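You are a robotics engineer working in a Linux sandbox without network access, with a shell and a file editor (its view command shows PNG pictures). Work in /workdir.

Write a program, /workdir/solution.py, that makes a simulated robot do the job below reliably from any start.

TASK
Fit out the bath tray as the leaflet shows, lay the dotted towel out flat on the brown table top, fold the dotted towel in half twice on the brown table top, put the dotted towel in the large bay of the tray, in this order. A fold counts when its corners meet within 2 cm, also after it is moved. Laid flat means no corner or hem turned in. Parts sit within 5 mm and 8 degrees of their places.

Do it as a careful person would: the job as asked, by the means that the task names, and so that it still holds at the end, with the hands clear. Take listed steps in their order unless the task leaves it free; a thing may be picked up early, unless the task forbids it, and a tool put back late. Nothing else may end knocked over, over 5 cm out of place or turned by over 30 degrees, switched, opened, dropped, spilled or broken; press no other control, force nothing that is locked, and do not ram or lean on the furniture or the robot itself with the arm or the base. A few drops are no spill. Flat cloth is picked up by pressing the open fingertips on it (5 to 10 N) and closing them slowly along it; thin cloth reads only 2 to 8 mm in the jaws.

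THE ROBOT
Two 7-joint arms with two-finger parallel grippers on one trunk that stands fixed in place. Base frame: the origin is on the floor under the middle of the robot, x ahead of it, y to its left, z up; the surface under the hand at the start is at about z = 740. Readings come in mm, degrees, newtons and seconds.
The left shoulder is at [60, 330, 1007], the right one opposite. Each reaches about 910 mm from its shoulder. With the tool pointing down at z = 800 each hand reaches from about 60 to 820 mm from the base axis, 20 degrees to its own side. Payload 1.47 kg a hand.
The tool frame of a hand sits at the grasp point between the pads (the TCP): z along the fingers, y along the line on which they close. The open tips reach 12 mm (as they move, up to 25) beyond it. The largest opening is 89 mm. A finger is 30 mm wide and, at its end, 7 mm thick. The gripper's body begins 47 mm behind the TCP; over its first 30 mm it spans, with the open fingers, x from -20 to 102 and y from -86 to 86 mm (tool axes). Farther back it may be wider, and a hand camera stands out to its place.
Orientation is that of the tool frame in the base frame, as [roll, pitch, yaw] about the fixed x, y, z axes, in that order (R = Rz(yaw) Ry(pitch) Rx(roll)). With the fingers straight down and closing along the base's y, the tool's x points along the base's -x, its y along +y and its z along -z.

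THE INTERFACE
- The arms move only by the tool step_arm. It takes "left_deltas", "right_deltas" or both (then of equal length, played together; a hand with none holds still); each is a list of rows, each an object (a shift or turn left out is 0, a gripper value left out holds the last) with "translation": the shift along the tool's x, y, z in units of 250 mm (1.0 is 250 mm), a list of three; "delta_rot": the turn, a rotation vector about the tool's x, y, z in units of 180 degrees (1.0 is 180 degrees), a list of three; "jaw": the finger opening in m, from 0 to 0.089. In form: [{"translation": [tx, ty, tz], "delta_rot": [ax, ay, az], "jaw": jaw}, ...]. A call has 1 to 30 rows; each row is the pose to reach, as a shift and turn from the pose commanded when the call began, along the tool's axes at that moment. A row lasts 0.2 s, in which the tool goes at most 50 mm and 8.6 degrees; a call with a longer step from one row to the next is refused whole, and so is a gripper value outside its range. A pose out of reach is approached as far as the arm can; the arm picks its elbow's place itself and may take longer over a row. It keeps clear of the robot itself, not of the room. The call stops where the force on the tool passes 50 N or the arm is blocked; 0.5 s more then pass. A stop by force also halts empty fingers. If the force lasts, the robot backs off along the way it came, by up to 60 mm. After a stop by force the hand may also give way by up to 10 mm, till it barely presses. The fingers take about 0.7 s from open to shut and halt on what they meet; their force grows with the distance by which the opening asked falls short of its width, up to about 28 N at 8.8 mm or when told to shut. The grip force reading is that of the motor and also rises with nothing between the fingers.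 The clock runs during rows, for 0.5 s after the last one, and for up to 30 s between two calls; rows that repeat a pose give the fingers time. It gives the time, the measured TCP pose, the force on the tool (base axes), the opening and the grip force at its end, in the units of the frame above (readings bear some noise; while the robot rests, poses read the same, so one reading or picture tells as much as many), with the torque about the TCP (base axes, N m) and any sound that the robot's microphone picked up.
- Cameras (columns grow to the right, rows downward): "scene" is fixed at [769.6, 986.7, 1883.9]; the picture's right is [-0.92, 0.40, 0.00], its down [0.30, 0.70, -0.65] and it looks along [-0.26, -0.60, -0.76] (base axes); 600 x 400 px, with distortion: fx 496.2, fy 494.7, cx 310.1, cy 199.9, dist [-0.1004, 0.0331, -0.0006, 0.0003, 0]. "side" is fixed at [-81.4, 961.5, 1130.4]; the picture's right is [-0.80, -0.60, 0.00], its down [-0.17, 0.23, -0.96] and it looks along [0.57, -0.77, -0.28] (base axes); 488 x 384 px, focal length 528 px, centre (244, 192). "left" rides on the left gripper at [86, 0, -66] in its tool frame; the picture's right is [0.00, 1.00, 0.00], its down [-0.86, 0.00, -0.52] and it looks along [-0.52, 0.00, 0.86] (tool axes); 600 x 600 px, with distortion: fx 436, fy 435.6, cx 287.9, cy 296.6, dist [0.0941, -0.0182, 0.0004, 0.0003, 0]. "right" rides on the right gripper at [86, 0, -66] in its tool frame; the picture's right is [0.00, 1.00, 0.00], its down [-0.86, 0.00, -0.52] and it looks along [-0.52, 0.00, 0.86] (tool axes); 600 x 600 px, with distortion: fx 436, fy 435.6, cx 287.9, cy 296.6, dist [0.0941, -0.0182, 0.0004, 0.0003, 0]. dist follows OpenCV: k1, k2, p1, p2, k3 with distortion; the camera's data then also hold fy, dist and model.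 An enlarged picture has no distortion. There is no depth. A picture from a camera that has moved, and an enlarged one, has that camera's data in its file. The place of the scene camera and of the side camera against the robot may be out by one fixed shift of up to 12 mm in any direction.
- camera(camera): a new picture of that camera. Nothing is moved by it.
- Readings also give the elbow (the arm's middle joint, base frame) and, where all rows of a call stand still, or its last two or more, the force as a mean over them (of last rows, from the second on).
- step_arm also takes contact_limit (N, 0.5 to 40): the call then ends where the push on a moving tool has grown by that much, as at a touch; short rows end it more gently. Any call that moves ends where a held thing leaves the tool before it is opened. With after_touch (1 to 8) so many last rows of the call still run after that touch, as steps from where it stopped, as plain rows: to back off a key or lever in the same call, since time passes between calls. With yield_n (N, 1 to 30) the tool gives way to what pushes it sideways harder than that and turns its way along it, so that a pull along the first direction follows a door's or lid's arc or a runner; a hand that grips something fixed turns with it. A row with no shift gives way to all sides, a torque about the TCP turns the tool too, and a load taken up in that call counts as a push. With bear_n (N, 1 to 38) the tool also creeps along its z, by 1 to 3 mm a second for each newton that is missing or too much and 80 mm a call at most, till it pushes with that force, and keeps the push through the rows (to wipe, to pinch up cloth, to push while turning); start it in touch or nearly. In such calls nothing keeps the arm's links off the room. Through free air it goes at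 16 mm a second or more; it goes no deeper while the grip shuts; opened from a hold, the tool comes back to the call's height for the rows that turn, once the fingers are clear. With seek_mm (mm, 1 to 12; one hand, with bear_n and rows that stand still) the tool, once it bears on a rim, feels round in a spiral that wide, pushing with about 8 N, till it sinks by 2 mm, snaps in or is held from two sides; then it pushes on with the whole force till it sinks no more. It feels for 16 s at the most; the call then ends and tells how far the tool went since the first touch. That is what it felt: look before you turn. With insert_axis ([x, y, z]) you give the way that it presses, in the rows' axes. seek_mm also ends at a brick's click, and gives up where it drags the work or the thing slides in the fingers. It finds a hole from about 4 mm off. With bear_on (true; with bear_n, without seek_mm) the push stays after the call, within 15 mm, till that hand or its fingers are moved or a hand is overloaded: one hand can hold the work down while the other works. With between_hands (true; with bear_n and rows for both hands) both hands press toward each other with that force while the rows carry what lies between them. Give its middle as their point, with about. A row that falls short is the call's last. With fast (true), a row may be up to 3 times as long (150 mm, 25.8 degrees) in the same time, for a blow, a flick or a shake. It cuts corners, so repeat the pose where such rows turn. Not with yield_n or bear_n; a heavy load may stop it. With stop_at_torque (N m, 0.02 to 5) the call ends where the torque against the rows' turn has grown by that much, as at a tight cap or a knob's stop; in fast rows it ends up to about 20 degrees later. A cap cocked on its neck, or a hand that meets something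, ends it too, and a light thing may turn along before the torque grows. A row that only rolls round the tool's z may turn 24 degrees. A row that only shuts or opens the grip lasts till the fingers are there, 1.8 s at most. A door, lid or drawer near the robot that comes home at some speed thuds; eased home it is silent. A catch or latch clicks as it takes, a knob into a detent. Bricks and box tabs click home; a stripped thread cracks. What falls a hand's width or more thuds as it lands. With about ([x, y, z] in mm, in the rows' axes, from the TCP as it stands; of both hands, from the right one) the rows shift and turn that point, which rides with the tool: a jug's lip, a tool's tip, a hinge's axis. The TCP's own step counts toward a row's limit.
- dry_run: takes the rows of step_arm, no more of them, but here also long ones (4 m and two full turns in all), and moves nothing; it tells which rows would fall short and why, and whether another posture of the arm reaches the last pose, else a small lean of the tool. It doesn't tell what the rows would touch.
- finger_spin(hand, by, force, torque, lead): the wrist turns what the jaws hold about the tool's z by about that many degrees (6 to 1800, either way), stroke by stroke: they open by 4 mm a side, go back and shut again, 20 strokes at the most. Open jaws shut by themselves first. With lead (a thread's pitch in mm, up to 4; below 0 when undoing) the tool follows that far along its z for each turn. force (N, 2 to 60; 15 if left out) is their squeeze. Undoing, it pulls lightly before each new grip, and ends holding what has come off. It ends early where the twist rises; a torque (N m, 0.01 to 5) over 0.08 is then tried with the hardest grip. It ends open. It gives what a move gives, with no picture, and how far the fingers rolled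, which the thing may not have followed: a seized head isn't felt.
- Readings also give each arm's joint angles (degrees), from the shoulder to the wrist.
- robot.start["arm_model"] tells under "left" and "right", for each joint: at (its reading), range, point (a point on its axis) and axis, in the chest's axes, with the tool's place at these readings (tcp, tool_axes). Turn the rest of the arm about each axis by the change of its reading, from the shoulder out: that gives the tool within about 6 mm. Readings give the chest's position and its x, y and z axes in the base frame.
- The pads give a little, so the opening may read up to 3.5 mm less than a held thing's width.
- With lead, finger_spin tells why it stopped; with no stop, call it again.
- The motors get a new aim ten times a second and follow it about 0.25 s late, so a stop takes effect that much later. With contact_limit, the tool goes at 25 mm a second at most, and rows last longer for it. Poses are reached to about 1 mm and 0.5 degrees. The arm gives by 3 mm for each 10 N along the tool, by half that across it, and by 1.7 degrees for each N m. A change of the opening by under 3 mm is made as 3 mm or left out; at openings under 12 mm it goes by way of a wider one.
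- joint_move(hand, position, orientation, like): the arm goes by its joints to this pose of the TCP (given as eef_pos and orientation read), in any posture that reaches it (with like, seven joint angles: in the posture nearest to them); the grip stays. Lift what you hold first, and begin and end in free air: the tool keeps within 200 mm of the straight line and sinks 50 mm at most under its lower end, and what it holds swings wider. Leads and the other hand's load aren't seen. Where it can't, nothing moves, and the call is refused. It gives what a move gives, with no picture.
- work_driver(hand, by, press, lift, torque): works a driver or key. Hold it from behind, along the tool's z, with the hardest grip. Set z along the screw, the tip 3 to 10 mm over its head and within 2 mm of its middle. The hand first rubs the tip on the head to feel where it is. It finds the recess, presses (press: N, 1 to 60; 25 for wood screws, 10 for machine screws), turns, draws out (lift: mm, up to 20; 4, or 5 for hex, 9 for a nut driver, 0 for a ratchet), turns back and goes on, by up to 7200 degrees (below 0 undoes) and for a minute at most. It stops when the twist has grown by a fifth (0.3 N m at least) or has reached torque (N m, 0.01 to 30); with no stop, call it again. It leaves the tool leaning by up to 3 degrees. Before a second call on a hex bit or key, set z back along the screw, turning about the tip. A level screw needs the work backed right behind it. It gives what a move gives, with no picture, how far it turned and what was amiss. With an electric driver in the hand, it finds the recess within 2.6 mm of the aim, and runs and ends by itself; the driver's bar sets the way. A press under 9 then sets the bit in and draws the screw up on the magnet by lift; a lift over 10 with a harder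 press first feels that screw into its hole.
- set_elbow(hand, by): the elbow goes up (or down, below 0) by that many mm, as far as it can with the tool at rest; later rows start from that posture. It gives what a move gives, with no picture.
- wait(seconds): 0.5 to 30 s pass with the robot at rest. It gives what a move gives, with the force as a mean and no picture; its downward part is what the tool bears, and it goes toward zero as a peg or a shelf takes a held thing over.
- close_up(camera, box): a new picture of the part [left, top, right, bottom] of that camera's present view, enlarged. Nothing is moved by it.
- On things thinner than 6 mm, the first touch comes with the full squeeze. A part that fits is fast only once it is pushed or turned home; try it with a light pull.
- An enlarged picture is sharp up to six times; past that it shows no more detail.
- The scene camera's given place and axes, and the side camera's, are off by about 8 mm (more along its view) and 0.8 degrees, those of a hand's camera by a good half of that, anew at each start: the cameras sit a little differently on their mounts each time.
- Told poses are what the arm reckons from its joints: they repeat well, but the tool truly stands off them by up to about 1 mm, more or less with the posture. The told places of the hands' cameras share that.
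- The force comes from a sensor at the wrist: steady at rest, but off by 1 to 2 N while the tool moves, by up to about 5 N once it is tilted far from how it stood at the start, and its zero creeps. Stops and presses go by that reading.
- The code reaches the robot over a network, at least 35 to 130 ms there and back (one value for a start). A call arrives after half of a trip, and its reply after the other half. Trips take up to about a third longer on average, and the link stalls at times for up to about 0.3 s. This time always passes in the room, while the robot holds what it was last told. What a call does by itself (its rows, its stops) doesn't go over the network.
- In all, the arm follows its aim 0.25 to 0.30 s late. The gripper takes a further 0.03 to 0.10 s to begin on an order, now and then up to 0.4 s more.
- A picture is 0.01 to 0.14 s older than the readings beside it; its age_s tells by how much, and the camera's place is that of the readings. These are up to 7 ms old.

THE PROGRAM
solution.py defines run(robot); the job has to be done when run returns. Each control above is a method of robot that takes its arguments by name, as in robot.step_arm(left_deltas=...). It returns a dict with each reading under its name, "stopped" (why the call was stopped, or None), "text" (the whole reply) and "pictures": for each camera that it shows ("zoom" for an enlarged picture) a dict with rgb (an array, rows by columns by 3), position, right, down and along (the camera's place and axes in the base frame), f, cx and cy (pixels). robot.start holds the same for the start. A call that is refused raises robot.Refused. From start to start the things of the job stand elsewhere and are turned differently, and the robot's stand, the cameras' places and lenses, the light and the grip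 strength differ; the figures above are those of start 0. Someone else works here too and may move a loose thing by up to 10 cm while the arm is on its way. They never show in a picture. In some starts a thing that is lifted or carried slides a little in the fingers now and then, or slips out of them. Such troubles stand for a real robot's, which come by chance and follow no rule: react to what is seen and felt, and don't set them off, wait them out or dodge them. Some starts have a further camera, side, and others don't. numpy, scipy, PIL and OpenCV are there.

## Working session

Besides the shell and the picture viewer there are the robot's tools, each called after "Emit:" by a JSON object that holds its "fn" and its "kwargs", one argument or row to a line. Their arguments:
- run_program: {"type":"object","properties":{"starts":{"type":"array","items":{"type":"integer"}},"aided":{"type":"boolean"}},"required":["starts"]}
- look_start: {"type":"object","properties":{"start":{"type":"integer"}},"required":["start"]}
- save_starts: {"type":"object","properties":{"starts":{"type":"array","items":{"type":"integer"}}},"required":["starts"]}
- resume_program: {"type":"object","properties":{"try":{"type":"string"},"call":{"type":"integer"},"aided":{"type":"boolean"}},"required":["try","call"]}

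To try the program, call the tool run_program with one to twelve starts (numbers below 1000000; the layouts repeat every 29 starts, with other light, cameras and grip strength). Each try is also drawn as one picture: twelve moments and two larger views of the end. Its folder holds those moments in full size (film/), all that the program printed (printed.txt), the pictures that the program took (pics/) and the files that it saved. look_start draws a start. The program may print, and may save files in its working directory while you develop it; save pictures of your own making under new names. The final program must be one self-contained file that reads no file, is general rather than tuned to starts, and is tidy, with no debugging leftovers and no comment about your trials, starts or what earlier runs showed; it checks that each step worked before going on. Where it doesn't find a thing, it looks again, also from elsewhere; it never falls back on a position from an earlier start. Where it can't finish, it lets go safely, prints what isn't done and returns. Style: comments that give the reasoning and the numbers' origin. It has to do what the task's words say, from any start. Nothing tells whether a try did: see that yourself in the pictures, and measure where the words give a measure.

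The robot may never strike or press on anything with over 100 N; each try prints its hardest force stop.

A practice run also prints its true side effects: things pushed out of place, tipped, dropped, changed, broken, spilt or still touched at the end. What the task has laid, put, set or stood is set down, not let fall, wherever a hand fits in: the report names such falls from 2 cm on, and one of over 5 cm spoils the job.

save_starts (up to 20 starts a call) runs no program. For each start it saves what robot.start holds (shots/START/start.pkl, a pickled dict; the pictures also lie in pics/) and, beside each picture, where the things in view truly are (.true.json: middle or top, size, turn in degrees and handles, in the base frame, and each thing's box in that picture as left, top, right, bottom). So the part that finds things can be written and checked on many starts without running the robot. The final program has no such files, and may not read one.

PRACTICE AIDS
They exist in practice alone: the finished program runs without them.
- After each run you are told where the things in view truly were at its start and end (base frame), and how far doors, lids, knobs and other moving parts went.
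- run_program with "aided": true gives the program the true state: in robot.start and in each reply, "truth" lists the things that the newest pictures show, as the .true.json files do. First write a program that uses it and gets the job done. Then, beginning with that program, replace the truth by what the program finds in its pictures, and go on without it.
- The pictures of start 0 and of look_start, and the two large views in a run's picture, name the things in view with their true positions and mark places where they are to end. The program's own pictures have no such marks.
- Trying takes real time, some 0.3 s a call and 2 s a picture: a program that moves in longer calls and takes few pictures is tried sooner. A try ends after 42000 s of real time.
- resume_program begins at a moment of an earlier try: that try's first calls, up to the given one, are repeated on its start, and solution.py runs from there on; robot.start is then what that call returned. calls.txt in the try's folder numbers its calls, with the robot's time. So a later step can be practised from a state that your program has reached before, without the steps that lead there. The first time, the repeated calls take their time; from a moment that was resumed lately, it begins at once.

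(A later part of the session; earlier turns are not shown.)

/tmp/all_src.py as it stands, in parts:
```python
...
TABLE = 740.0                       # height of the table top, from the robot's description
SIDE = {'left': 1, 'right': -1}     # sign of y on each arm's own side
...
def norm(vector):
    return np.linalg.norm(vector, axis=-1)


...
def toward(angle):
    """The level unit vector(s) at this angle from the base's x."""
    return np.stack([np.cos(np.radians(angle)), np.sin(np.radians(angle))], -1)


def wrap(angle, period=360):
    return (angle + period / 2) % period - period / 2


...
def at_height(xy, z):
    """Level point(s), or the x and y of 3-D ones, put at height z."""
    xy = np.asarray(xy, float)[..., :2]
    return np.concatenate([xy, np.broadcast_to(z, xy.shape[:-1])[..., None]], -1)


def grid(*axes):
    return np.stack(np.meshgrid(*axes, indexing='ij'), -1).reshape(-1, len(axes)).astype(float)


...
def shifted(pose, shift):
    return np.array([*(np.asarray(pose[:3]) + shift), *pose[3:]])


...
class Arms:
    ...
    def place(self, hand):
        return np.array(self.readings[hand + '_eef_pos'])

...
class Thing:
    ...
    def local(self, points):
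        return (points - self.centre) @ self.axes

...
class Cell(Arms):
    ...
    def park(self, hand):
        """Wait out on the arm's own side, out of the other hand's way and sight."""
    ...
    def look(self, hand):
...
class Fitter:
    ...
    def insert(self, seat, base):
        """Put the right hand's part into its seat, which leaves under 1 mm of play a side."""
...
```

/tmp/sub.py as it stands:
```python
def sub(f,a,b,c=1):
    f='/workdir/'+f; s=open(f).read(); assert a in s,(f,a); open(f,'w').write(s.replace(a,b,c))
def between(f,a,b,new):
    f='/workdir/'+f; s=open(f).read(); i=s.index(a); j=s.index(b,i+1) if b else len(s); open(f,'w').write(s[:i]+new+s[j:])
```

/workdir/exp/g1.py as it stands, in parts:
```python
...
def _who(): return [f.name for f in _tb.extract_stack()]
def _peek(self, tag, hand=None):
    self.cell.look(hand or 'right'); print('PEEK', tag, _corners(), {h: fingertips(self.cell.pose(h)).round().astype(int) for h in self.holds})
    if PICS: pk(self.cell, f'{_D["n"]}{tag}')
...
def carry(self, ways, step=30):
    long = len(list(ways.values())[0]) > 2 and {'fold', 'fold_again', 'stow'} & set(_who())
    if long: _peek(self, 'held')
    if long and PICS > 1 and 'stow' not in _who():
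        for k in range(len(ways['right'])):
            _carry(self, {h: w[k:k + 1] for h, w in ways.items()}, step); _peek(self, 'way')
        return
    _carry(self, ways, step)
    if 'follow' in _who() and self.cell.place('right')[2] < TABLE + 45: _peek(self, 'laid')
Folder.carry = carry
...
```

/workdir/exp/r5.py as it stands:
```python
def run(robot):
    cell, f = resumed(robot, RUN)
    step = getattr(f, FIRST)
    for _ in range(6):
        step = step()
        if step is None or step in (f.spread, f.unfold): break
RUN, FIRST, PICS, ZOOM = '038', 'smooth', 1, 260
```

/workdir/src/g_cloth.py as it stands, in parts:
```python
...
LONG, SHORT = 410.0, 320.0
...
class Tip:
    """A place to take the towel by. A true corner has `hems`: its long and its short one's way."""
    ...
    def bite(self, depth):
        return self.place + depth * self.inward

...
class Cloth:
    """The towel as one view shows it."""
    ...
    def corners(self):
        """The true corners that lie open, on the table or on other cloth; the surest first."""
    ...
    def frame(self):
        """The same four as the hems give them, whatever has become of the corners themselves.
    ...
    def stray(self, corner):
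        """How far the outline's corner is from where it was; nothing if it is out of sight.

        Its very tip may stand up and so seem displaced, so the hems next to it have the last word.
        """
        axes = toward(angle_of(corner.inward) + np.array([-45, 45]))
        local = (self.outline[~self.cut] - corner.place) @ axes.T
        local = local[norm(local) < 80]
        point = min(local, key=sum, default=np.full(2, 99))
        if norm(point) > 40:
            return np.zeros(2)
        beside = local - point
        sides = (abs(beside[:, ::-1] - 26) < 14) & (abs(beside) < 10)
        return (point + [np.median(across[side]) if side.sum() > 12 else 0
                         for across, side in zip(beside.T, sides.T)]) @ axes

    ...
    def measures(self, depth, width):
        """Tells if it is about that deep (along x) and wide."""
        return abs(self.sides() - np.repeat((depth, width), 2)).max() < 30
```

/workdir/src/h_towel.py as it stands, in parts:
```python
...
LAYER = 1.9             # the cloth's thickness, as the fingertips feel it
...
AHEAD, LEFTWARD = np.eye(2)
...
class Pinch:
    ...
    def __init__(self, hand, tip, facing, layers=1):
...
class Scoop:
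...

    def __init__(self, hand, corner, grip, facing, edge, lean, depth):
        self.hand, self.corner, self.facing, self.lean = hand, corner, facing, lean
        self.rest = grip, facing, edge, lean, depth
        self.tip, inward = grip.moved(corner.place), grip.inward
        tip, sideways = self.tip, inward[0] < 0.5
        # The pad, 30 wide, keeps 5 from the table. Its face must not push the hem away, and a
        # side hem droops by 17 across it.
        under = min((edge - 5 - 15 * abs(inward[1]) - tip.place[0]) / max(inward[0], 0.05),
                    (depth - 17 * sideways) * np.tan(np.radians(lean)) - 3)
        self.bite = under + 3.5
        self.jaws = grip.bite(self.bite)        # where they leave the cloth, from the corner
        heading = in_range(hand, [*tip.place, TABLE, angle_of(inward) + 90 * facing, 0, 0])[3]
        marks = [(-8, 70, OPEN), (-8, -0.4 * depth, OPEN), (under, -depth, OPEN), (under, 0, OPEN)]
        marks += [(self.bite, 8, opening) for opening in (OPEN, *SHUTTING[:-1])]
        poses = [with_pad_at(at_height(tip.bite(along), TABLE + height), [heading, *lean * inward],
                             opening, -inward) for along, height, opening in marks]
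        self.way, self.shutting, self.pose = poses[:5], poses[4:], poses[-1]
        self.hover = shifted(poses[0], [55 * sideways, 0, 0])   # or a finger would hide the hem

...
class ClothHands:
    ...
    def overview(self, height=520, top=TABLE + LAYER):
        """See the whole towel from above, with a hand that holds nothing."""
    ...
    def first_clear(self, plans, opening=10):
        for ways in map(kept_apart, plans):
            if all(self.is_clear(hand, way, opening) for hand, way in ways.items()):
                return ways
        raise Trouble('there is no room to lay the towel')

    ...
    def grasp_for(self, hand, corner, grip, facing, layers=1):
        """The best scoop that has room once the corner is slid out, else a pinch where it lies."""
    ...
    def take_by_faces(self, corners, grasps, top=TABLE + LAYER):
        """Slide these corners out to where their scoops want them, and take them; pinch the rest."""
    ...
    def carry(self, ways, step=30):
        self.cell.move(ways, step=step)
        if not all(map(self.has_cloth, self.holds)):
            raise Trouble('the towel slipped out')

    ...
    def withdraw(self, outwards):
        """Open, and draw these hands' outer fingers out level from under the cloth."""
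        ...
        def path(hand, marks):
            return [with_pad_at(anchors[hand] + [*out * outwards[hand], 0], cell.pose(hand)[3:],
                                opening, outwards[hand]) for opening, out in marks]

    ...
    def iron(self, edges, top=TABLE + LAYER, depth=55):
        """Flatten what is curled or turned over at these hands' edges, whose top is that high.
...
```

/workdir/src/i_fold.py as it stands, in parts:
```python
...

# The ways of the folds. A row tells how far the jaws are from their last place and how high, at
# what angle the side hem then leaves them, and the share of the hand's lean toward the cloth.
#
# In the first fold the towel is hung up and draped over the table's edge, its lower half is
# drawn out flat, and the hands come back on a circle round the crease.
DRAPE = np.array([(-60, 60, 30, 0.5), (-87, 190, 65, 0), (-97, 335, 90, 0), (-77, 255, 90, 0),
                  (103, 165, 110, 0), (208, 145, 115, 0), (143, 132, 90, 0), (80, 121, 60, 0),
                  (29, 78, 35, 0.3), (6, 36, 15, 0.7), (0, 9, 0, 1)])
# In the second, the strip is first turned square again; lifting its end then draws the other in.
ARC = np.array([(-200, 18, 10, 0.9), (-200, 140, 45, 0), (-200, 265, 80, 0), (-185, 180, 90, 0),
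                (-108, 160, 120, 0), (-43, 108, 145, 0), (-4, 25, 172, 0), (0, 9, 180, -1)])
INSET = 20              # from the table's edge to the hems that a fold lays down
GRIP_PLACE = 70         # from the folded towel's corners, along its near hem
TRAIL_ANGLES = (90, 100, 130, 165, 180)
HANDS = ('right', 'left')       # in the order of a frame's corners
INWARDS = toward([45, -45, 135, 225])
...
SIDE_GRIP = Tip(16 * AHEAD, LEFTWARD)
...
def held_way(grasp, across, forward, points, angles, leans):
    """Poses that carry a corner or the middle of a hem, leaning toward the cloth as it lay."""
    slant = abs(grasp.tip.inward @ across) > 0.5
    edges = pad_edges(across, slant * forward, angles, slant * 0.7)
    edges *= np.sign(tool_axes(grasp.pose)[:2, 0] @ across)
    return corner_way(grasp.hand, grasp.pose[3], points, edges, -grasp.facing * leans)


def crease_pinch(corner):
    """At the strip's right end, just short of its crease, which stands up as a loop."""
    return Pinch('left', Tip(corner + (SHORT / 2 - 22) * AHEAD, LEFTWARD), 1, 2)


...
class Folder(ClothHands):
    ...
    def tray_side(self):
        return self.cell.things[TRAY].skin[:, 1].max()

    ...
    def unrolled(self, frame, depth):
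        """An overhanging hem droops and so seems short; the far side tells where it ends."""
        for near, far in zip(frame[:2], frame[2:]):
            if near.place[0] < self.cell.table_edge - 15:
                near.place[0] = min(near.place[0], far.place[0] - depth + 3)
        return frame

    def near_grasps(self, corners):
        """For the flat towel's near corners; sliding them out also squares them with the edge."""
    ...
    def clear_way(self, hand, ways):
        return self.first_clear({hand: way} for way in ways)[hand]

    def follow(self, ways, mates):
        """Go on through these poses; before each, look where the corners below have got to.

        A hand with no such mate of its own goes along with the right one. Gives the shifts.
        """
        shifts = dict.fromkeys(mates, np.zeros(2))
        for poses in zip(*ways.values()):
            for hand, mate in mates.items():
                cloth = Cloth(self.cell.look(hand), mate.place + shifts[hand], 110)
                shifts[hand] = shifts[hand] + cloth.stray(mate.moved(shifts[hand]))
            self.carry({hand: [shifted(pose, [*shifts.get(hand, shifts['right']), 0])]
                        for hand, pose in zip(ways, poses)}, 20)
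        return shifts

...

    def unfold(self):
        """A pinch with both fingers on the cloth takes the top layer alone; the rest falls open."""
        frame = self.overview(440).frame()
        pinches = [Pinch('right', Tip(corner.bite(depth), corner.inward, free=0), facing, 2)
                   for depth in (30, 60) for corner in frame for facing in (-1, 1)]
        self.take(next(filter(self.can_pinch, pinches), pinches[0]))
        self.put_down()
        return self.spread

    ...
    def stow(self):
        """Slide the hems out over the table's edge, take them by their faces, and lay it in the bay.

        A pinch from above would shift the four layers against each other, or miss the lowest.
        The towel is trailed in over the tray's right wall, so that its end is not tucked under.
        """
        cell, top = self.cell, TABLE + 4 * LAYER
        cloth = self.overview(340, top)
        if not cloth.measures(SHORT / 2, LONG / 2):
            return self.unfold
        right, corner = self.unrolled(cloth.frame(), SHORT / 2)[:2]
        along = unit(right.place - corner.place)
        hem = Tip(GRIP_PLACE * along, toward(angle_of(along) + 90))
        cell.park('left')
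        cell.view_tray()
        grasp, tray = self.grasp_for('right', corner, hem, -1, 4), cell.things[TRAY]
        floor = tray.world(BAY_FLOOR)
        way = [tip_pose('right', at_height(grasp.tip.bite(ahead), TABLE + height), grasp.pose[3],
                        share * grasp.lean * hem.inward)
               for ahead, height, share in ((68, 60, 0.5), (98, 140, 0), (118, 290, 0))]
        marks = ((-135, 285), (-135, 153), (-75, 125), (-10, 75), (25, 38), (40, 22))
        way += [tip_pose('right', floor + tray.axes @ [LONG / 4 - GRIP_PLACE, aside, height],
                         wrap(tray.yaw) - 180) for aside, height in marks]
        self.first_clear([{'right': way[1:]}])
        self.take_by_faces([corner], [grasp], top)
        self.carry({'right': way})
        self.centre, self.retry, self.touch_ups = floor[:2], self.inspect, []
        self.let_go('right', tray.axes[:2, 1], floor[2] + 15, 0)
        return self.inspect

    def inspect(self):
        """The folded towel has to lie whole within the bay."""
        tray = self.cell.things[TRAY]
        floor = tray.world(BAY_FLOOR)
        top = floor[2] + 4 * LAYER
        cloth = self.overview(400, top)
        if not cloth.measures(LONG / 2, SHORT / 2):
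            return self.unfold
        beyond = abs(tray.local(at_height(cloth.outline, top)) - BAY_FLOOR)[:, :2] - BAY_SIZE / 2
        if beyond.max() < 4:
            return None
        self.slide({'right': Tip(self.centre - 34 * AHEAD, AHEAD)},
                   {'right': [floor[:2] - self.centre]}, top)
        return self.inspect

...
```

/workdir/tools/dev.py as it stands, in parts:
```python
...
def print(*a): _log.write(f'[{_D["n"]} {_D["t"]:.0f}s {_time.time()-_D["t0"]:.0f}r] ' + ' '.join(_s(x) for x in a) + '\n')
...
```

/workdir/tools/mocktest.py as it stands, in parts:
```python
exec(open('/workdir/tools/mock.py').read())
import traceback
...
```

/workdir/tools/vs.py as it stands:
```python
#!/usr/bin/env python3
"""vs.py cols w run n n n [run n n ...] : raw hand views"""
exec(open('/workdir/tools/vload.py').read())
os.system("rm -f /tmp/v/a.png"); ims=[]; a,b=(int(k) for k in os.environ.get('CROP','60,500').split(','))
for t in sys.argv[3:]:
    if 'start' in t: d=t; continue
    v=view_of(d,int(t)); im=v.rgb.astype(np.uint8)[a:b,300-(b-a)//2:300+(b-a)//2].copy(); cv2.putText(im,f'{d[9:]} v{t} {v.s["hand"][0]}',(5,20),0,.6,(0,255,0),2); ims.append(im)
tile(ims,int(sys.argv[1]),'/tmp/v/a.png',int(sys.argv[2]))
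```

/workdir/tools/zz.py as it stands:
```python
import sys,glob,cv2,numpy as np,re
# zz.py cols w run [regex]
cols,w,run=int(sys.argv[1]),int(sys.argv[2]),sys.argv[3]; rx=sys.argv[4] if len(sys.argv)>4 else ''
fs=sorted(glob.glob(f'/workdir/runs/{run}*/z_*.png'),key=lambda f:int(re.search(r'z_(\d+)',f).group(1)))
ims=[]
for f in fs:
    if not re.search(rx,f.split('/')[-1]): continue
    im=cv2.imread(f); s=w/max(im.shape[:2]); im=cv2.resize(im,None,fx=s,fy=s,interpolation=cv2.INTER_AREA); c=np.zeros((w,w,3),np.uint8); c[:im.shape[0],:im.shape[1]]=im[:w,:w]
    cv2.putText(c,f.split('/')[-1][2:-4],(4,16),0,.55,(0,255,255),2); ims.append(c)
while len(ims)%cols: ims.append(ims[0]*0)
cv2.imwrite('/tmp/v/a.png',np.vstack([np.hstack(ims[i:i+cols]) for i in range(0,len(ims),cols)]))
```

View /tmp/v/a.png

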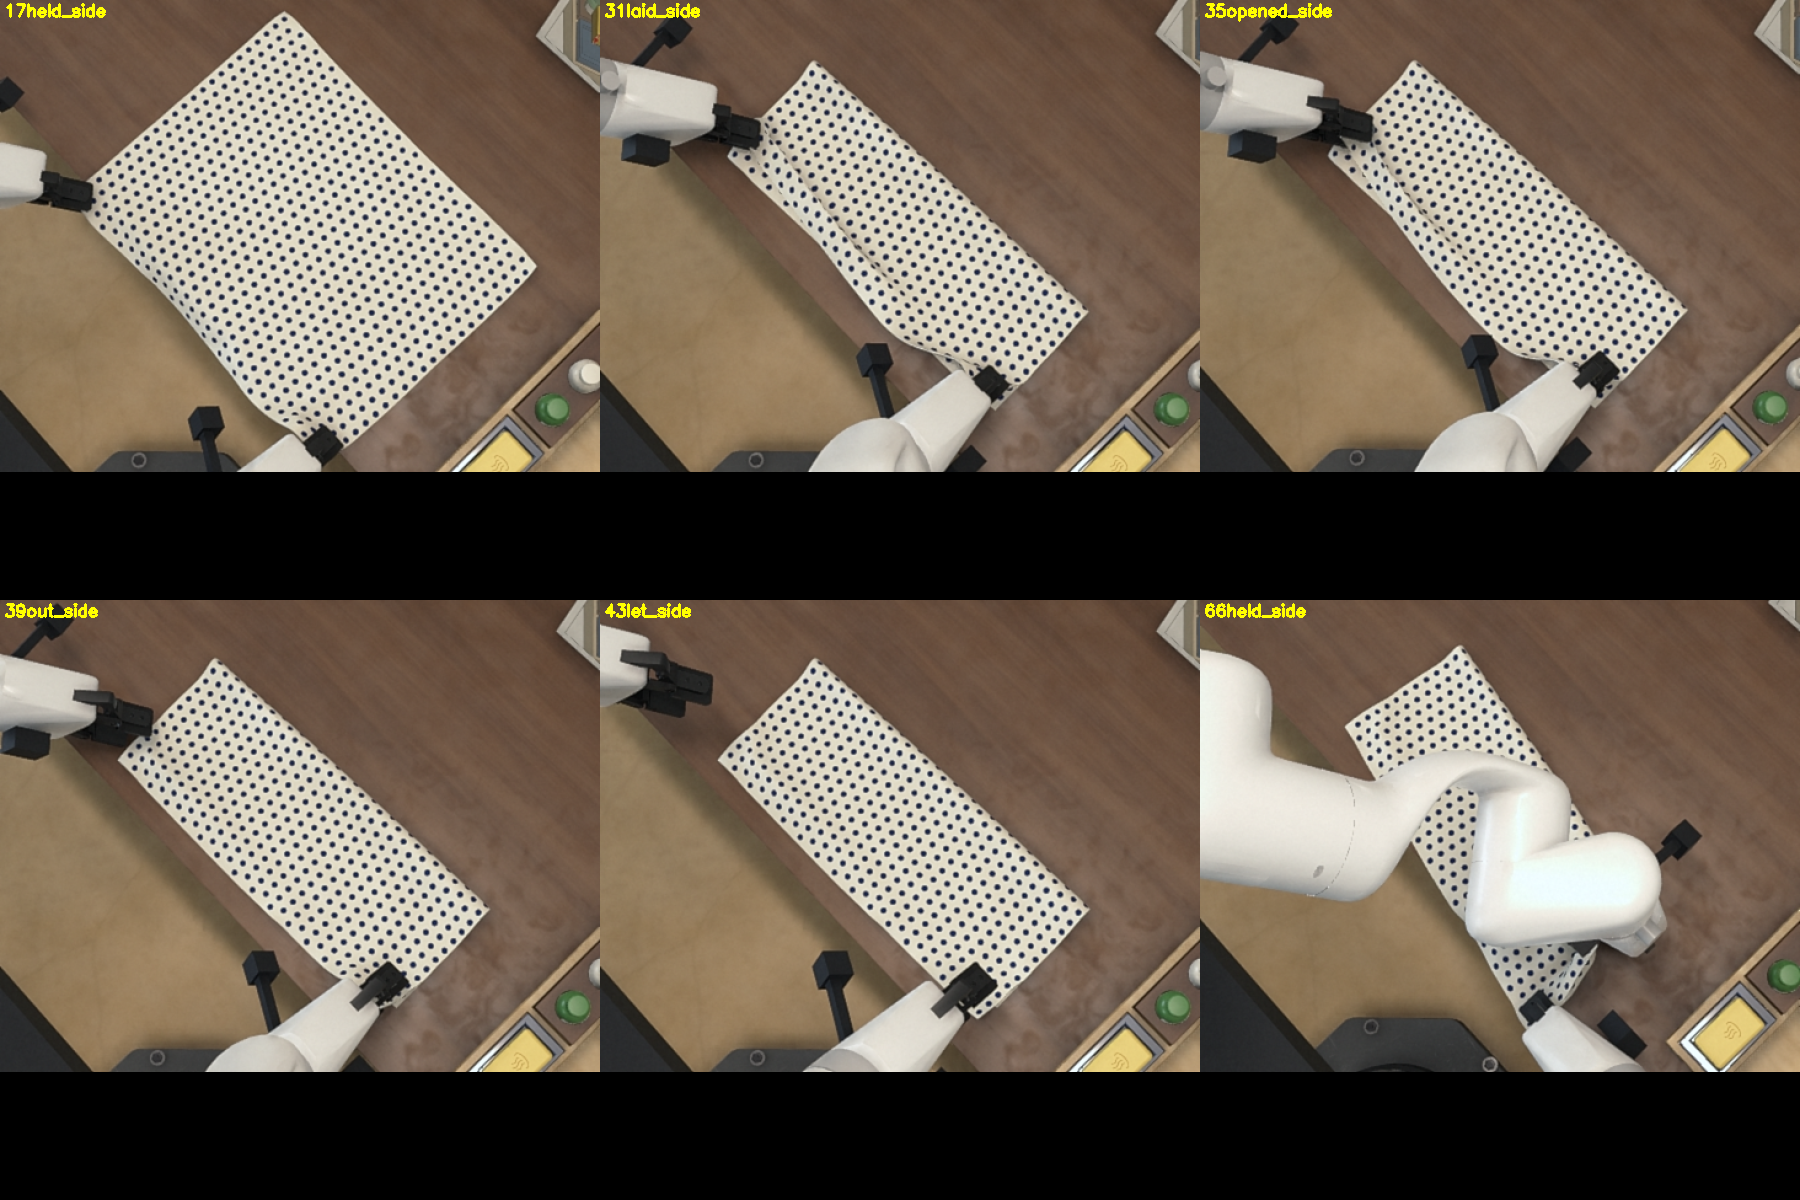

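```bash
cd /workdir && python3 tools/zz.py 3 500 042 '_(77|85|91|99|103|125)' && cp /tmp/v/a.png /tmp/v/b.png && CROP=0,600 python3 tools/vs.py 3 500 042_start240 30 32 34 && python3 -c "
import cv2,numpy as np
a,b=cv2.imread('/tmp/v/a.png'),cv2.imread('/tmp/v/b.png'); print(a.shape,b.shape)
b=np.vstack([b[:400],b[500:900]]); cv2.imwrite('/tmp/v/a.png',np.vstack([b,cv2.resize(a,(1500,a.shape[0]*1500//a.shape[1]))]))"
```

```text
(500, 1500, 3) (1000, 1500, 3)
```

View /tmp/v/a.png

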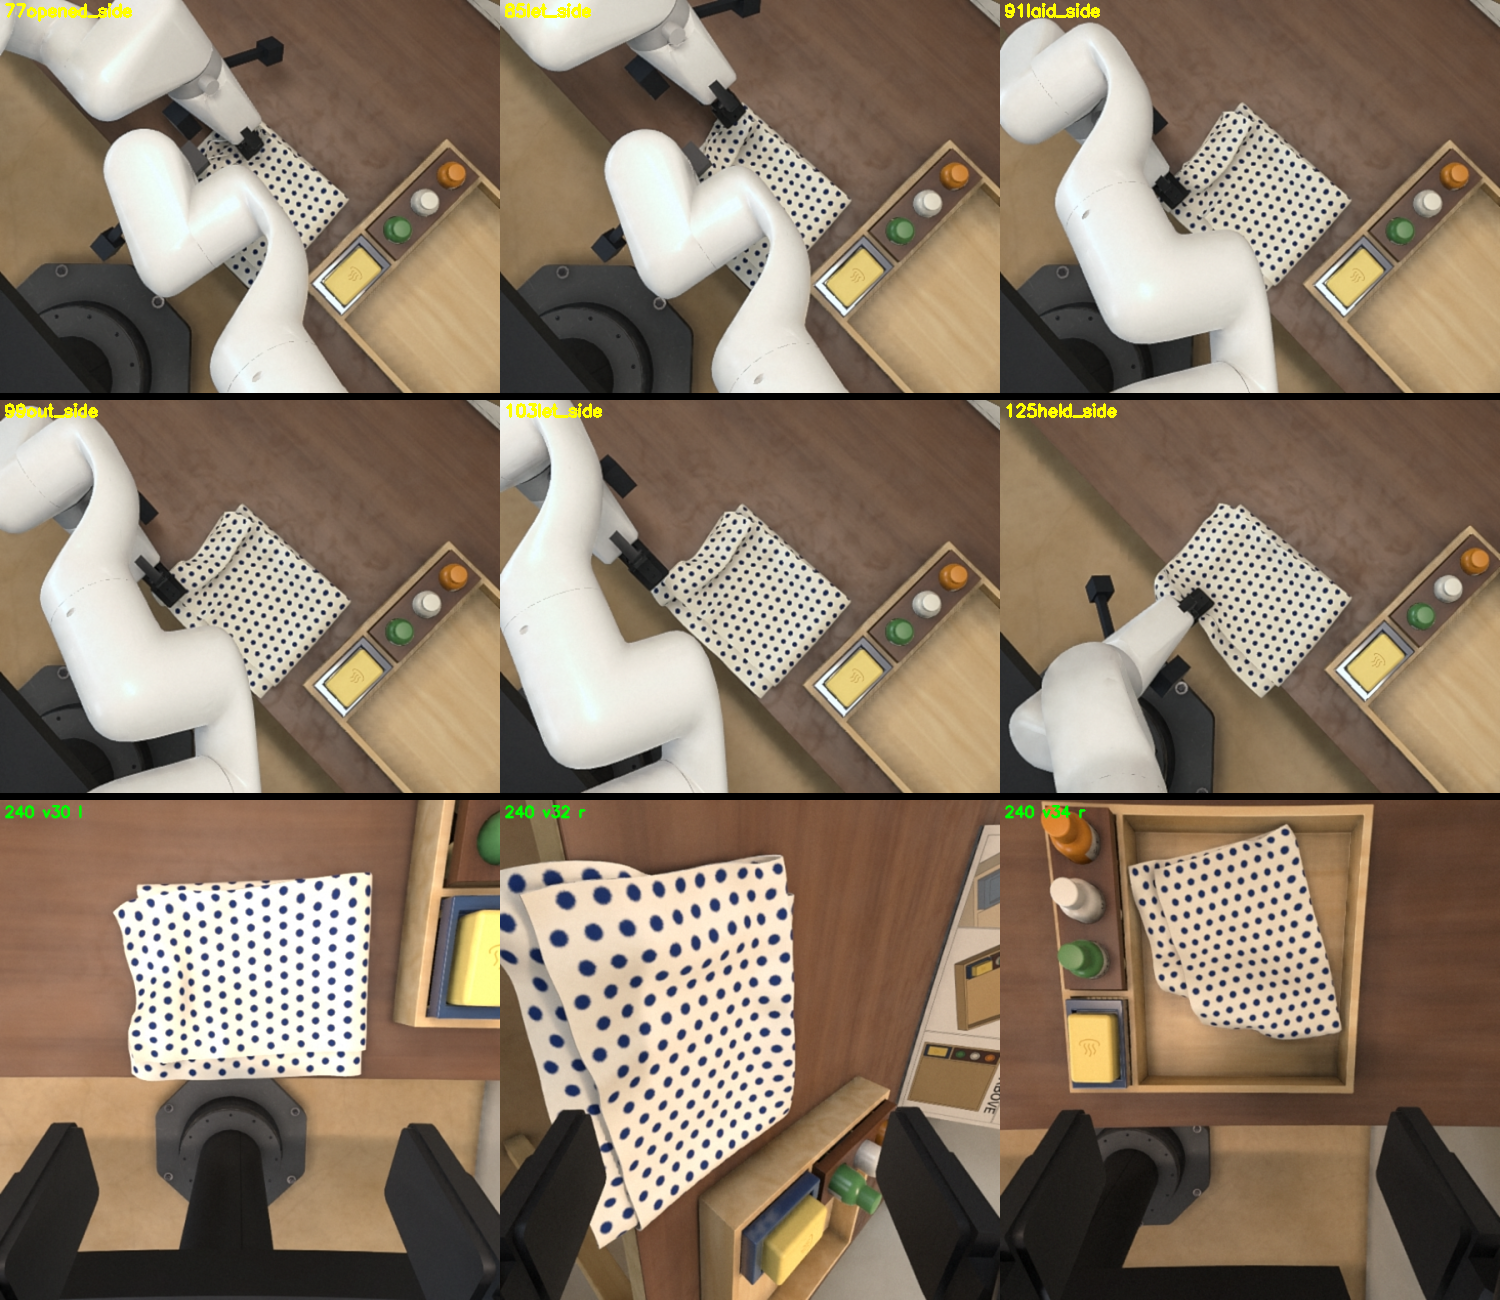

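```bash
cd /workdir
cat > /tmp/e9.py <<'EOF'
import sys; sys.path.insert(0,'/workdir/tools')
from sub import *
H,I,G='src/h_towel.py','src/i_fold.py','src/g_cloth.py'
sub(H,"def __init__(self, hand, corner, grip, facing, edge, lean, depth):","def __init__(self, hand, corner, grip, facing, layers, edge, lean, depth):")
sub(H,"self.rest = grip, facing, edge, lean, depth","self.rest = grip, facing, layers, edge, lean, depth")
sub(H,"""        under = min((edge - 5 - 15 * abs(inward[1]) - tip.place[0]) / max(inward[0], 0.05),
""","""        room = min(edge - 5 - 15 * abs(inward[1]) - tip.place[0], 6 + 8 * layers)
        under = min(room / max(inward[0], 0.05),
""")
sub(H,"""                          edge, lean, depth)
            if scoop""","""                          layers, edge, lean, depth)
            if scoop""")
sub(G,"""        local = local[norm(local) < 80]
""","""        local = local[norm(local) < 100]
""")
sub(G,"if norm(point) > 40:","if norm(point) > 58:")
between(I,"# The ways of the folds.","INSET = 20",'''# The ways of the folds. A row tells how far the jaws are from their last place and how high, at
# what angle the side hem then leaves them, and the share of the hand's lean toward the cloth.
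# Any pull rolls the crease on for good, so the last rows follow the end of a sagging chain.
#
# In the first fold the towel is hung up and draped over the table's edge, its lower half is
# drawn out flat, and the hands come back over it.
DRAPE = np.array([(-60, 60, 30, 0.5), (-87, 190, 65, 0), (-97, 335, 90, 0), (-77, 255, 90, 0),
                  (103, 165, 110, 0), (208, 145, 115, 0), (150, 122, 95, 0), (95, 103, 75, 0),
                  (48, 75, 55, 0.3), (17, 38, 30, 0.7), (2, 9, 0, 1)])
# In the second, the strip is first turned square again; lifting its end then draws the other in.
ARC = np.array([(-182, 18, 10, 0.9), (-182, 140, 45, 0), (-182, 265, 80, 0), (-172, 175, 90, 0),
                (-132, 148, 100, 0.3), (-70, 108, 115, 0), (-24, 48, 135, 0), (-9, 25, 160, -0.7),
                (-1, 9, 180, -1)])
''')
between(I,"    def follow(self, ways, mates):","    def unfold(self):",'''    def stray(self, hand, mate):
        """Look how far from its expected place the corner below this hand has come to lie."""
        return np.array([*Cloth(self.cell.look(hand), mate.place, 130).stray(mate), 0])

    def fold(self, corners):
        """Take the near corners, turn the far half under, and lay them on that half's corners."""
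        places = grid([self.cell.table_edge + INSET], self.corner[1] + np.array([1, LONG - 1]))
        mates = dict(zip(HANDS, map(Tip, places, INWARDS)))
        ahead, height, angles, shares = DRAPE.T

        def ways(grasp):
            # The rows are for jaws 16 from the hem; a deeper bite shrinks them about the crease.
            x, y = mates[grasp.hand].place + [SHORT / 2, grasp.jaws[1]]
            scale = (SHORT / 2 - grasp.jaws[0]) / (SHORT / 2 - 16)
            x = x + scale * (ahead + 16 - SHORT / 2)
            # The hands keep 185 from the robot's middle, and if need be lean off the leaflet.
            points = np.c_[np.maximum(x, 185), y + 0 * x, TABLE + LAYER + scale * height]
            for away, lean in itertools.product((0, 15, 30), (45, 30, 15, 0)):
                leans = np.maximum(lean * shares, away * (ahead > 100))
                yield held_way(grasp, -SIDE[grasp.hand] * LEFTWARD, AHEAD, points,
                               np.minimum(angles, 115 - away), leans)

        self.take_by_faces(corners, self.near_grasps(corners))
        way = {hand: self.clear_way(hand, ways(self.holds[hand])) for hand in HANDS}
        self.carry({hand: poses[:-3] for hand, poses in way.items()})
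        self.centre = places.mean(0) + SHORT / 4 * AHEAD
        strays = {hand: self.stray(hand, mate) for hand, mate in mates.items()}
        self.carry({hand: [shifted(pose, strays[hand]) for pose in poses[-3:]]
                    for hand, poses in way.items()}, 20)
        self.retry = self.fold_again
        self.withdraw({hand: -grasp.tip.inward for hand, grasp in self.holds.items()})
        return self.fold_again

    def fold_again(self):
        """Fold the strip's right end over: its corners in one hand, its crease in the other."""
        cell, top = self.cell, TABLE + 2 * LAYER
        cloth = self.overview(440, top)
        if not cloth.measures(SHORT / 2, LONG):
            return self.unfold
        corner = Tip(self.unrolled(cloth.frame(), SHORT / 2)[0].place, INWARDS[0])
        grasp = self.grasp_for('right', corner, SIDE_GRIP, -1, 2)
        self.take_by_faces([corner], [grasp, crease_pinch(grasp.tip.place - SIDE_GRIP.place)], top)
        right, left = (self.holds[hand] for hand in HANDS)
        # The other end is drawn in as far as the tray allows, for the right hand has to get there.
        mate = Tip(np.array([cell.table_edge + INSET + 12, max(85, self.tray_side() + 235)]),
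                   INWARDS[1])
        aside, height, angles, shares = ARC.T
        points = mate.place + SIDE_GRIP.place + np.outer(aside - right.bite, LEFTWARD)
        points[:2, 1] += np.array([1, 0.5]) * (right.tip.bite(right.bite)[1] - 8 - points[0, 1])
        points = at_height(points, top + height)
        # The pinch has gathered some 8 mm of the hem between the hands, and holds it farther in.
        beside = points + np.c_[left.tip.place[0] - right.tip.place[0] - 8 + 0 * aside,
                                (left.bite - right.bite) * toward(angles) * [1, -1]]
        rights = self.clear_way('right', (held_way(
            right, AHEAD, LEFTWARD, points, angles, lean * shares) for lean in (45, 35, 25, 15, 0)))
        lefts = held_way(left, AHEAD, LEFTWARD, beside, angles, np.interp(angles, (90, 135), (0, -30)))
        # Leaning, the right wrist would meet the left forearm; so it waits till the left is done.
        ways = self.first_clear([{'right': [*rights[:-2], shifted(rights[-3], [8, 0, 0])],
                                  'left': [*lefts[:-2], lefts[-1]]}])
        self.carry({hand: way[:-3] for hand, way in ways.items()})
        self.centre = mate.place + [SHORT / 4, -LONG / 4]
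        stray = self.stray('right', mate)
        self.carry({hand: [shifted(pose, stray) for pose in way[-3:]]
                    for hand, way in ways.items()}, 20)
        self.retry = self.stow
        self.withdraw({'left': LEFTWARD})
        cell.park('left')
        self.carry({'right': [shifted(pose, stray) for pose in rights[-2:]]}, 20)
        self.withdraw({'right': LEFTWARD})
        cell.park('right')
        end = mate.place + stray[:2] + (SHORT / 2 - 30) * AHEAD
        self.iron({'left': Tip(end, -LEFTWARD)}, top + 2 * LAYER, left.bite + 28)
        return self.stow

''')
sub(I,"""                         wrap(tray.yaw) - 180) for aside, height in marks]""","""                         wrap(tray.yaw) - 192) for aside, height in marks]""")
sub(I,"""        marks = ((-135, 285),""","""        # Held off its middle, it hangs some 12 degrees askew.
        marks = ((-135, 285),""")
sub(I,"""        if not cloth.measures(LONG / 2, SHORT / 2):
            return self.unfold
        beyond""","""        if not 0.2 < cloth.area / (LONG * SHORT) < 0.31:
            return self.unfold
        beyond""")
sub('exp/g1.py',"if 'follow' in _who() and self.cell.place('right')[2] < TABLE + 45: _peek(self, 'laid')","if step == 20: _peek(self, 'laid')")
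sub('exp/g1.py',"long = len(list(ways.values())[0]) > 2 and","long = len(list(ways.values())[0]) > 3 and")
EOF
python3 /tmp/e9.py; sh tools/build.sh dev && python3 tools/mocktest.py 0 1 2 4 9 10 14 16; sh tools/build.sh dev exp/r.py exp/g1.py exp/r5.py
```

```text
2782 solution.py
## 0 (295.0, -107.0) [630.  33.] [ 15. 140.] cpu 0.5 [45, 45]w [44, 44] [45, 0]w [29] w [44] [45] sim 212 cpu 8
## 1 (345.0, -157.0) [683.   3.] [ 18. 160.] cpu 0.3 [45, 45]w [44, 44] [45, 0]w [29] w [44] [45] sim 213 cpu 8
## 2 (195.0, -107.0) [542.  73.] [ 27. 180.] cpu 0.5 [0, 45]w [44, 44] 
    fold1 call 8 left [218. 452. 762. 225.  -0.   0.] spare 526 roll 7
    fold1 call 9 left [209. 452. 815. 225.  -0.   0.] spare 520 roll 6[0, 0]w [29] w [44] 
    fold2 call 46 right [242. 131. 890.   0.  -0. -45.] gap 0[0] sim 192 cpu 8
## 4 (395.0, -257.0) [721. -57.] [  6. 200.] cpu 0.3 [45, 45]w [44, 44] [45, 0]w [29] w [44] 
    fold2 call 46 right [442.  94. 790.   0.   0. -45.] spare -0 roll -132[45] sim 216 cpu 8
## 9 (395.0, -157.0) [718. -57.] [  3. 100.] cpu 0.3 [45, 45]w [44, 44] [45, 0]w [29] w [44] 
    fold2 call 45 right [442.  94. 790.   0.   0. -45.] spare -0 roll -132[45] sim 211 cpu 8
## 10 (245.0, -257.0) [571.  63.] [  6. 320.] cpu 0.4 [35, 45]w [44, 44] [45, 0]w [29] w [44] [35] sim 217 cpu 8
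## 14 (295.0, -207.0) [642.  33.] [ 27. 240.] cpu 0.3 [45, 45]w [44, 44] [45, 0]w [29] w [44] [45] sim 217 cpu 8
## 16 (245.0, -157.0) [565.  63.] [  0. 220.] cpu 0.4 [35, 45]w [44, 44] [45, 0]w [29] w [44] [35] sim 215 cpu 8
2902 solution.py
```

Emit:
{"fn": "resume_program", "kwargs": {
  "try": "038_start240",
  "call": 310,
  "aided": true
}}

```text
start 240: the program ran to its end; ended at 855 s after 125 calls; force stops 0; side effects: none; picture: runs/043_start240/film.png
truly, at the start (base frame, mm): bottle stand middle [499.0, 284.0, 765.0], turned 146.0 degrees; small shampoo bottle middle [674.0, 412.0, 785.0], turned 40.0 degrees; small conditioner bottle middle [461.0, 438.0, 785.0], turned 30.0 degrees; small body wash bottle middle [487.0, 169.0, 785.0], turned 22.0 degrees; blue soap dish middle [714.0, 187.0, 765.0], turned 42.0 degrees; yuzu soap middle [810.0, 355.0, 753.0], turned 67.0 degrees; dotted towel middle [611.0, 74.0, 760.0], its own corners [[627.0, 72.0, 741.0], [716.0, 4.0, 750.0], [524.0, 58.0, 756.0], [457.0, 75.0, 741.0]], 23% lying open; brown table top top [740.0, 0.0, 740.0], turned -90.0 degrees; large bay of the tray top [575.0, -330.0, 746.0], turned -90.0 degrees; cypress bath tray middle [575.0, -300.0, 761.0], turned -90.0 degrees
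truly, at the end (base frame, mm): bottle stand middle [622.0, -195.0, 771.0], turned -90.0 degrees; small shampoo bottle middle [670.0, -194.0, 791.0], turned 23.0 degrees; small conditioner bottle middle [622.0, -194.0, 791.0], turned 15.0 degrees; small body wash bottle middle [574.0, -194.0, 791.0], turned -11.0 degrees; blue soap dish middle [495.0, -193.0, 771.0], turned -91.0 degrees; yuzu soap middle [494.0, -194.0, 801.0], turned 88.0 degrees; dotted towel middle [590.0, -335.0, 760.0], its own corners [[666.0, -238.0, 755.0], [662.0, -237.0, 747.0], [646.0, -241.0, 747.0], [650.0, -245.0, 747.0]], 20% lying open; brown table top top [740.0, 0.0, 740.0], turned -90.0 degrees; large bay of the tray top [573.0, -332.0, 746.0], turned -91.0 degrees; cypress bath tray middle [573.0, -302.0, 761.0], turned -91.0 degrees
```

```bash
cd /workdir && grep -E "PEEK|stray|side |TOP|Trying" runs/043_start240*/log.txt | cut -c1-230 | head -70; python3 tools/zz.py 4 400 043 '(laid|let|held)' && cp /tmp/v/a.png /tmp/v/b.png; grep TOP runs/043_start240/log.txt | cut -c1-40
```

```text
[2 672s 3r] TOP view0 area 1.023 [[727,-100,747],[414,-101,755],[401,301,741],[720,310,750]] open 0.99 top 755.0  frame [[409,-105],[398,303],[729,-101],[722,315]] sides [319,324,408,416] blunt [1,2,1,2] tips [<C- 722,314 a-135 s1
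[12 689s 59r]   side [365.3,-76.0] [0.0,0.1] [[685,-80,747],[363,-67,742],[371,332,730],[689,328,750]]
[14 690s 62r]   side [365.3,333.7] [0.0,1.5] [[685,-80,747],[363,-67,742],[371,332,730],[689,328,750]]
[17 698s 94r] PEEK held [[682,-81,748],[367,-69,764],[371,325,761],[688,327,750]] {right:[382,-56,743],left:[383,317,743]}
[22 707s 167r]   stray [7.4,-0.4] mate [422.7,-56.3] [[425,-55,741],[526,-50,867],[529,344,871],[425,353,741]]
[23 707s 169r]   stray [5.0,4.4] mate [420.3,356.5] [[425,-55,741],[527,-50,867],[529,344,871],[425,353,741]]
[25 710s 198r] PEEK laid [[424,-56,741],[427,-51,772],[427,350,769],[425,353,741]] {right:[443,-37,751],left:[439,341,750]}
[29 712s 213r] PEEK opened [[424,-55,741],[434,-50,774],[434,343,773],[425,354,741]] {}
[33 714s 224r] PEEK out [[424,-56,741],[422,-53,751],[423,355,745],[424,355,741]] {}
[37 716s 227r] PEEK let [[424,-56,741],[422,-53,751],[423,355,745],[424,355,741]] {}
[43 724s 236r] TOP view10 area 0.511 [[424,-56,741],[422,-53,751],[423,355,745],[424,355,741]] open 0.51 top 751.0  frame [[419,-55],[424,355],[578,-59],[583,356]] sides [159,159,410,415] blunt [1,2,1,1] tips [<C- 420,-57 a46 s1.0
[50 743s 272r]   side [357.3,-48.8] [0.0,6.1] [[376,-46,709],[359,-44,718],[433,358,745],[434,357,741]]
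[55 755s 337r]   side [495.3,-81.0] [0.0,-26.0] [[379,-35,758],[366,-48,773],[427,352,745],[428,352,741]]
[60 764s 404r] PEEK held [[379,-35,758],[365,-48,773],[428,345,745],[429,345,741]] {right:[373,-24,743],left:[495,-22,761]}
[64 769s 443r]   stray [-28.0,-8.2] mate [399.3,76.8] [[450,-76,908],[437,-79,926],[399,73,745],[400,73,741]]
[66 772s 467r] PEEK laid [[431,28,807],[417,29,825],[399,73,745],[400,73,741]] {right:[424,29,792],left:[530,32,753]}
[70 773s 484r] PEEK opened [[431,28,807],[417,30,825],[399,73,745],[400,73,741]] {right:[424,29,792]}
[74 775s 497r] PEEK out [[431,28,807],[417,29,825],[399,73,745],[400,73,741]] {right:[424,29,792]}
[78 777s 511r] PEEK let [[430,28,807],[417,30,825],[399,73,745],[400,73,741]] {right:[424,29,792]}
[83 783s 553r] PEEK laid [[421,62,769],[407,75,780],[398,73,744],[400,73,741]] {right:[414,51,753]}
[87 785s 565r] PEEK opened [[407,55,785],[408,74,782],[398,73,745],[400,73,741]] {}
[91 787s 575r] PEEK out [[405,68,764],[405,84,760],[398,73,743],[400,73,741]] {}
[95 788s 582r] PEEK let [[405,73,759],[405,88,741],[398,73,742],[400,74,741]] {}
[104 806s 624r] TOP view23 area 0.257 [[404,85,757],[400,87,741],[400,72,743],[401,72,741]] open 0.26 top 760.0  frame [[406,-118],[400,93],[565,-114],[559,85]] sides [159,158,211,200] blunt [1,4,0,7] tips [<C- 403,-117 a46 s1.00 
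[114 833s 684r]   side [357.3,88.8] [0.0,-4.1] [[358,83,727],[371,83,713],[369,70,714],[380,68,712]]
[117 841s 726r] PEEK held [[357,82,774],[357,71,748],[363,63,750],[376,64,743]] {right:[394,21,743]}
[125 855s 819r] TOP view27 area 0.200 [[666,-238,755],[662,-237,747],[646,-241,747],[650,-245,747]] open 0.2 top 797.0  frame [[527,-462],[506,-262],[671,-400],[668,-234]] sides [157,165,201,166] blunt [24,29,4,6] tips [<C+ 668,-2
[2 672s 3r] TOP view0 area 1.023 [[727,-
[43 724s 236r] TOP view10 area 0.511 [[4
[104 806s 624r] TOP view23 area 0.257 [[
[125 855s 819r] TOP view27 area 0.200 [[
```

```bash
cd /workdir && python3 tools/zz.py 3 500 043 '_(60|66|78|83|95|117)' && cp /tmp/v/a.png /tmp/v/b.png && CROP=0,600 python3 tools/vs.py 3 500 043_start240 23 26 27 && python3 -c "
import cv2,numpy as np
a,b=cv2.imread('/tmp/v/a.png'),cv2.imread('/tmp/v/b.png')
b=np.vstack([b[:400],b[500:900]]); cv2.imwrite('/tmp/v/a.png',np.vstack([b,cv2.resize(a,(1500,a.shape[0]*1500//a.shape[1]))]))"
```

```text
(no output)
```

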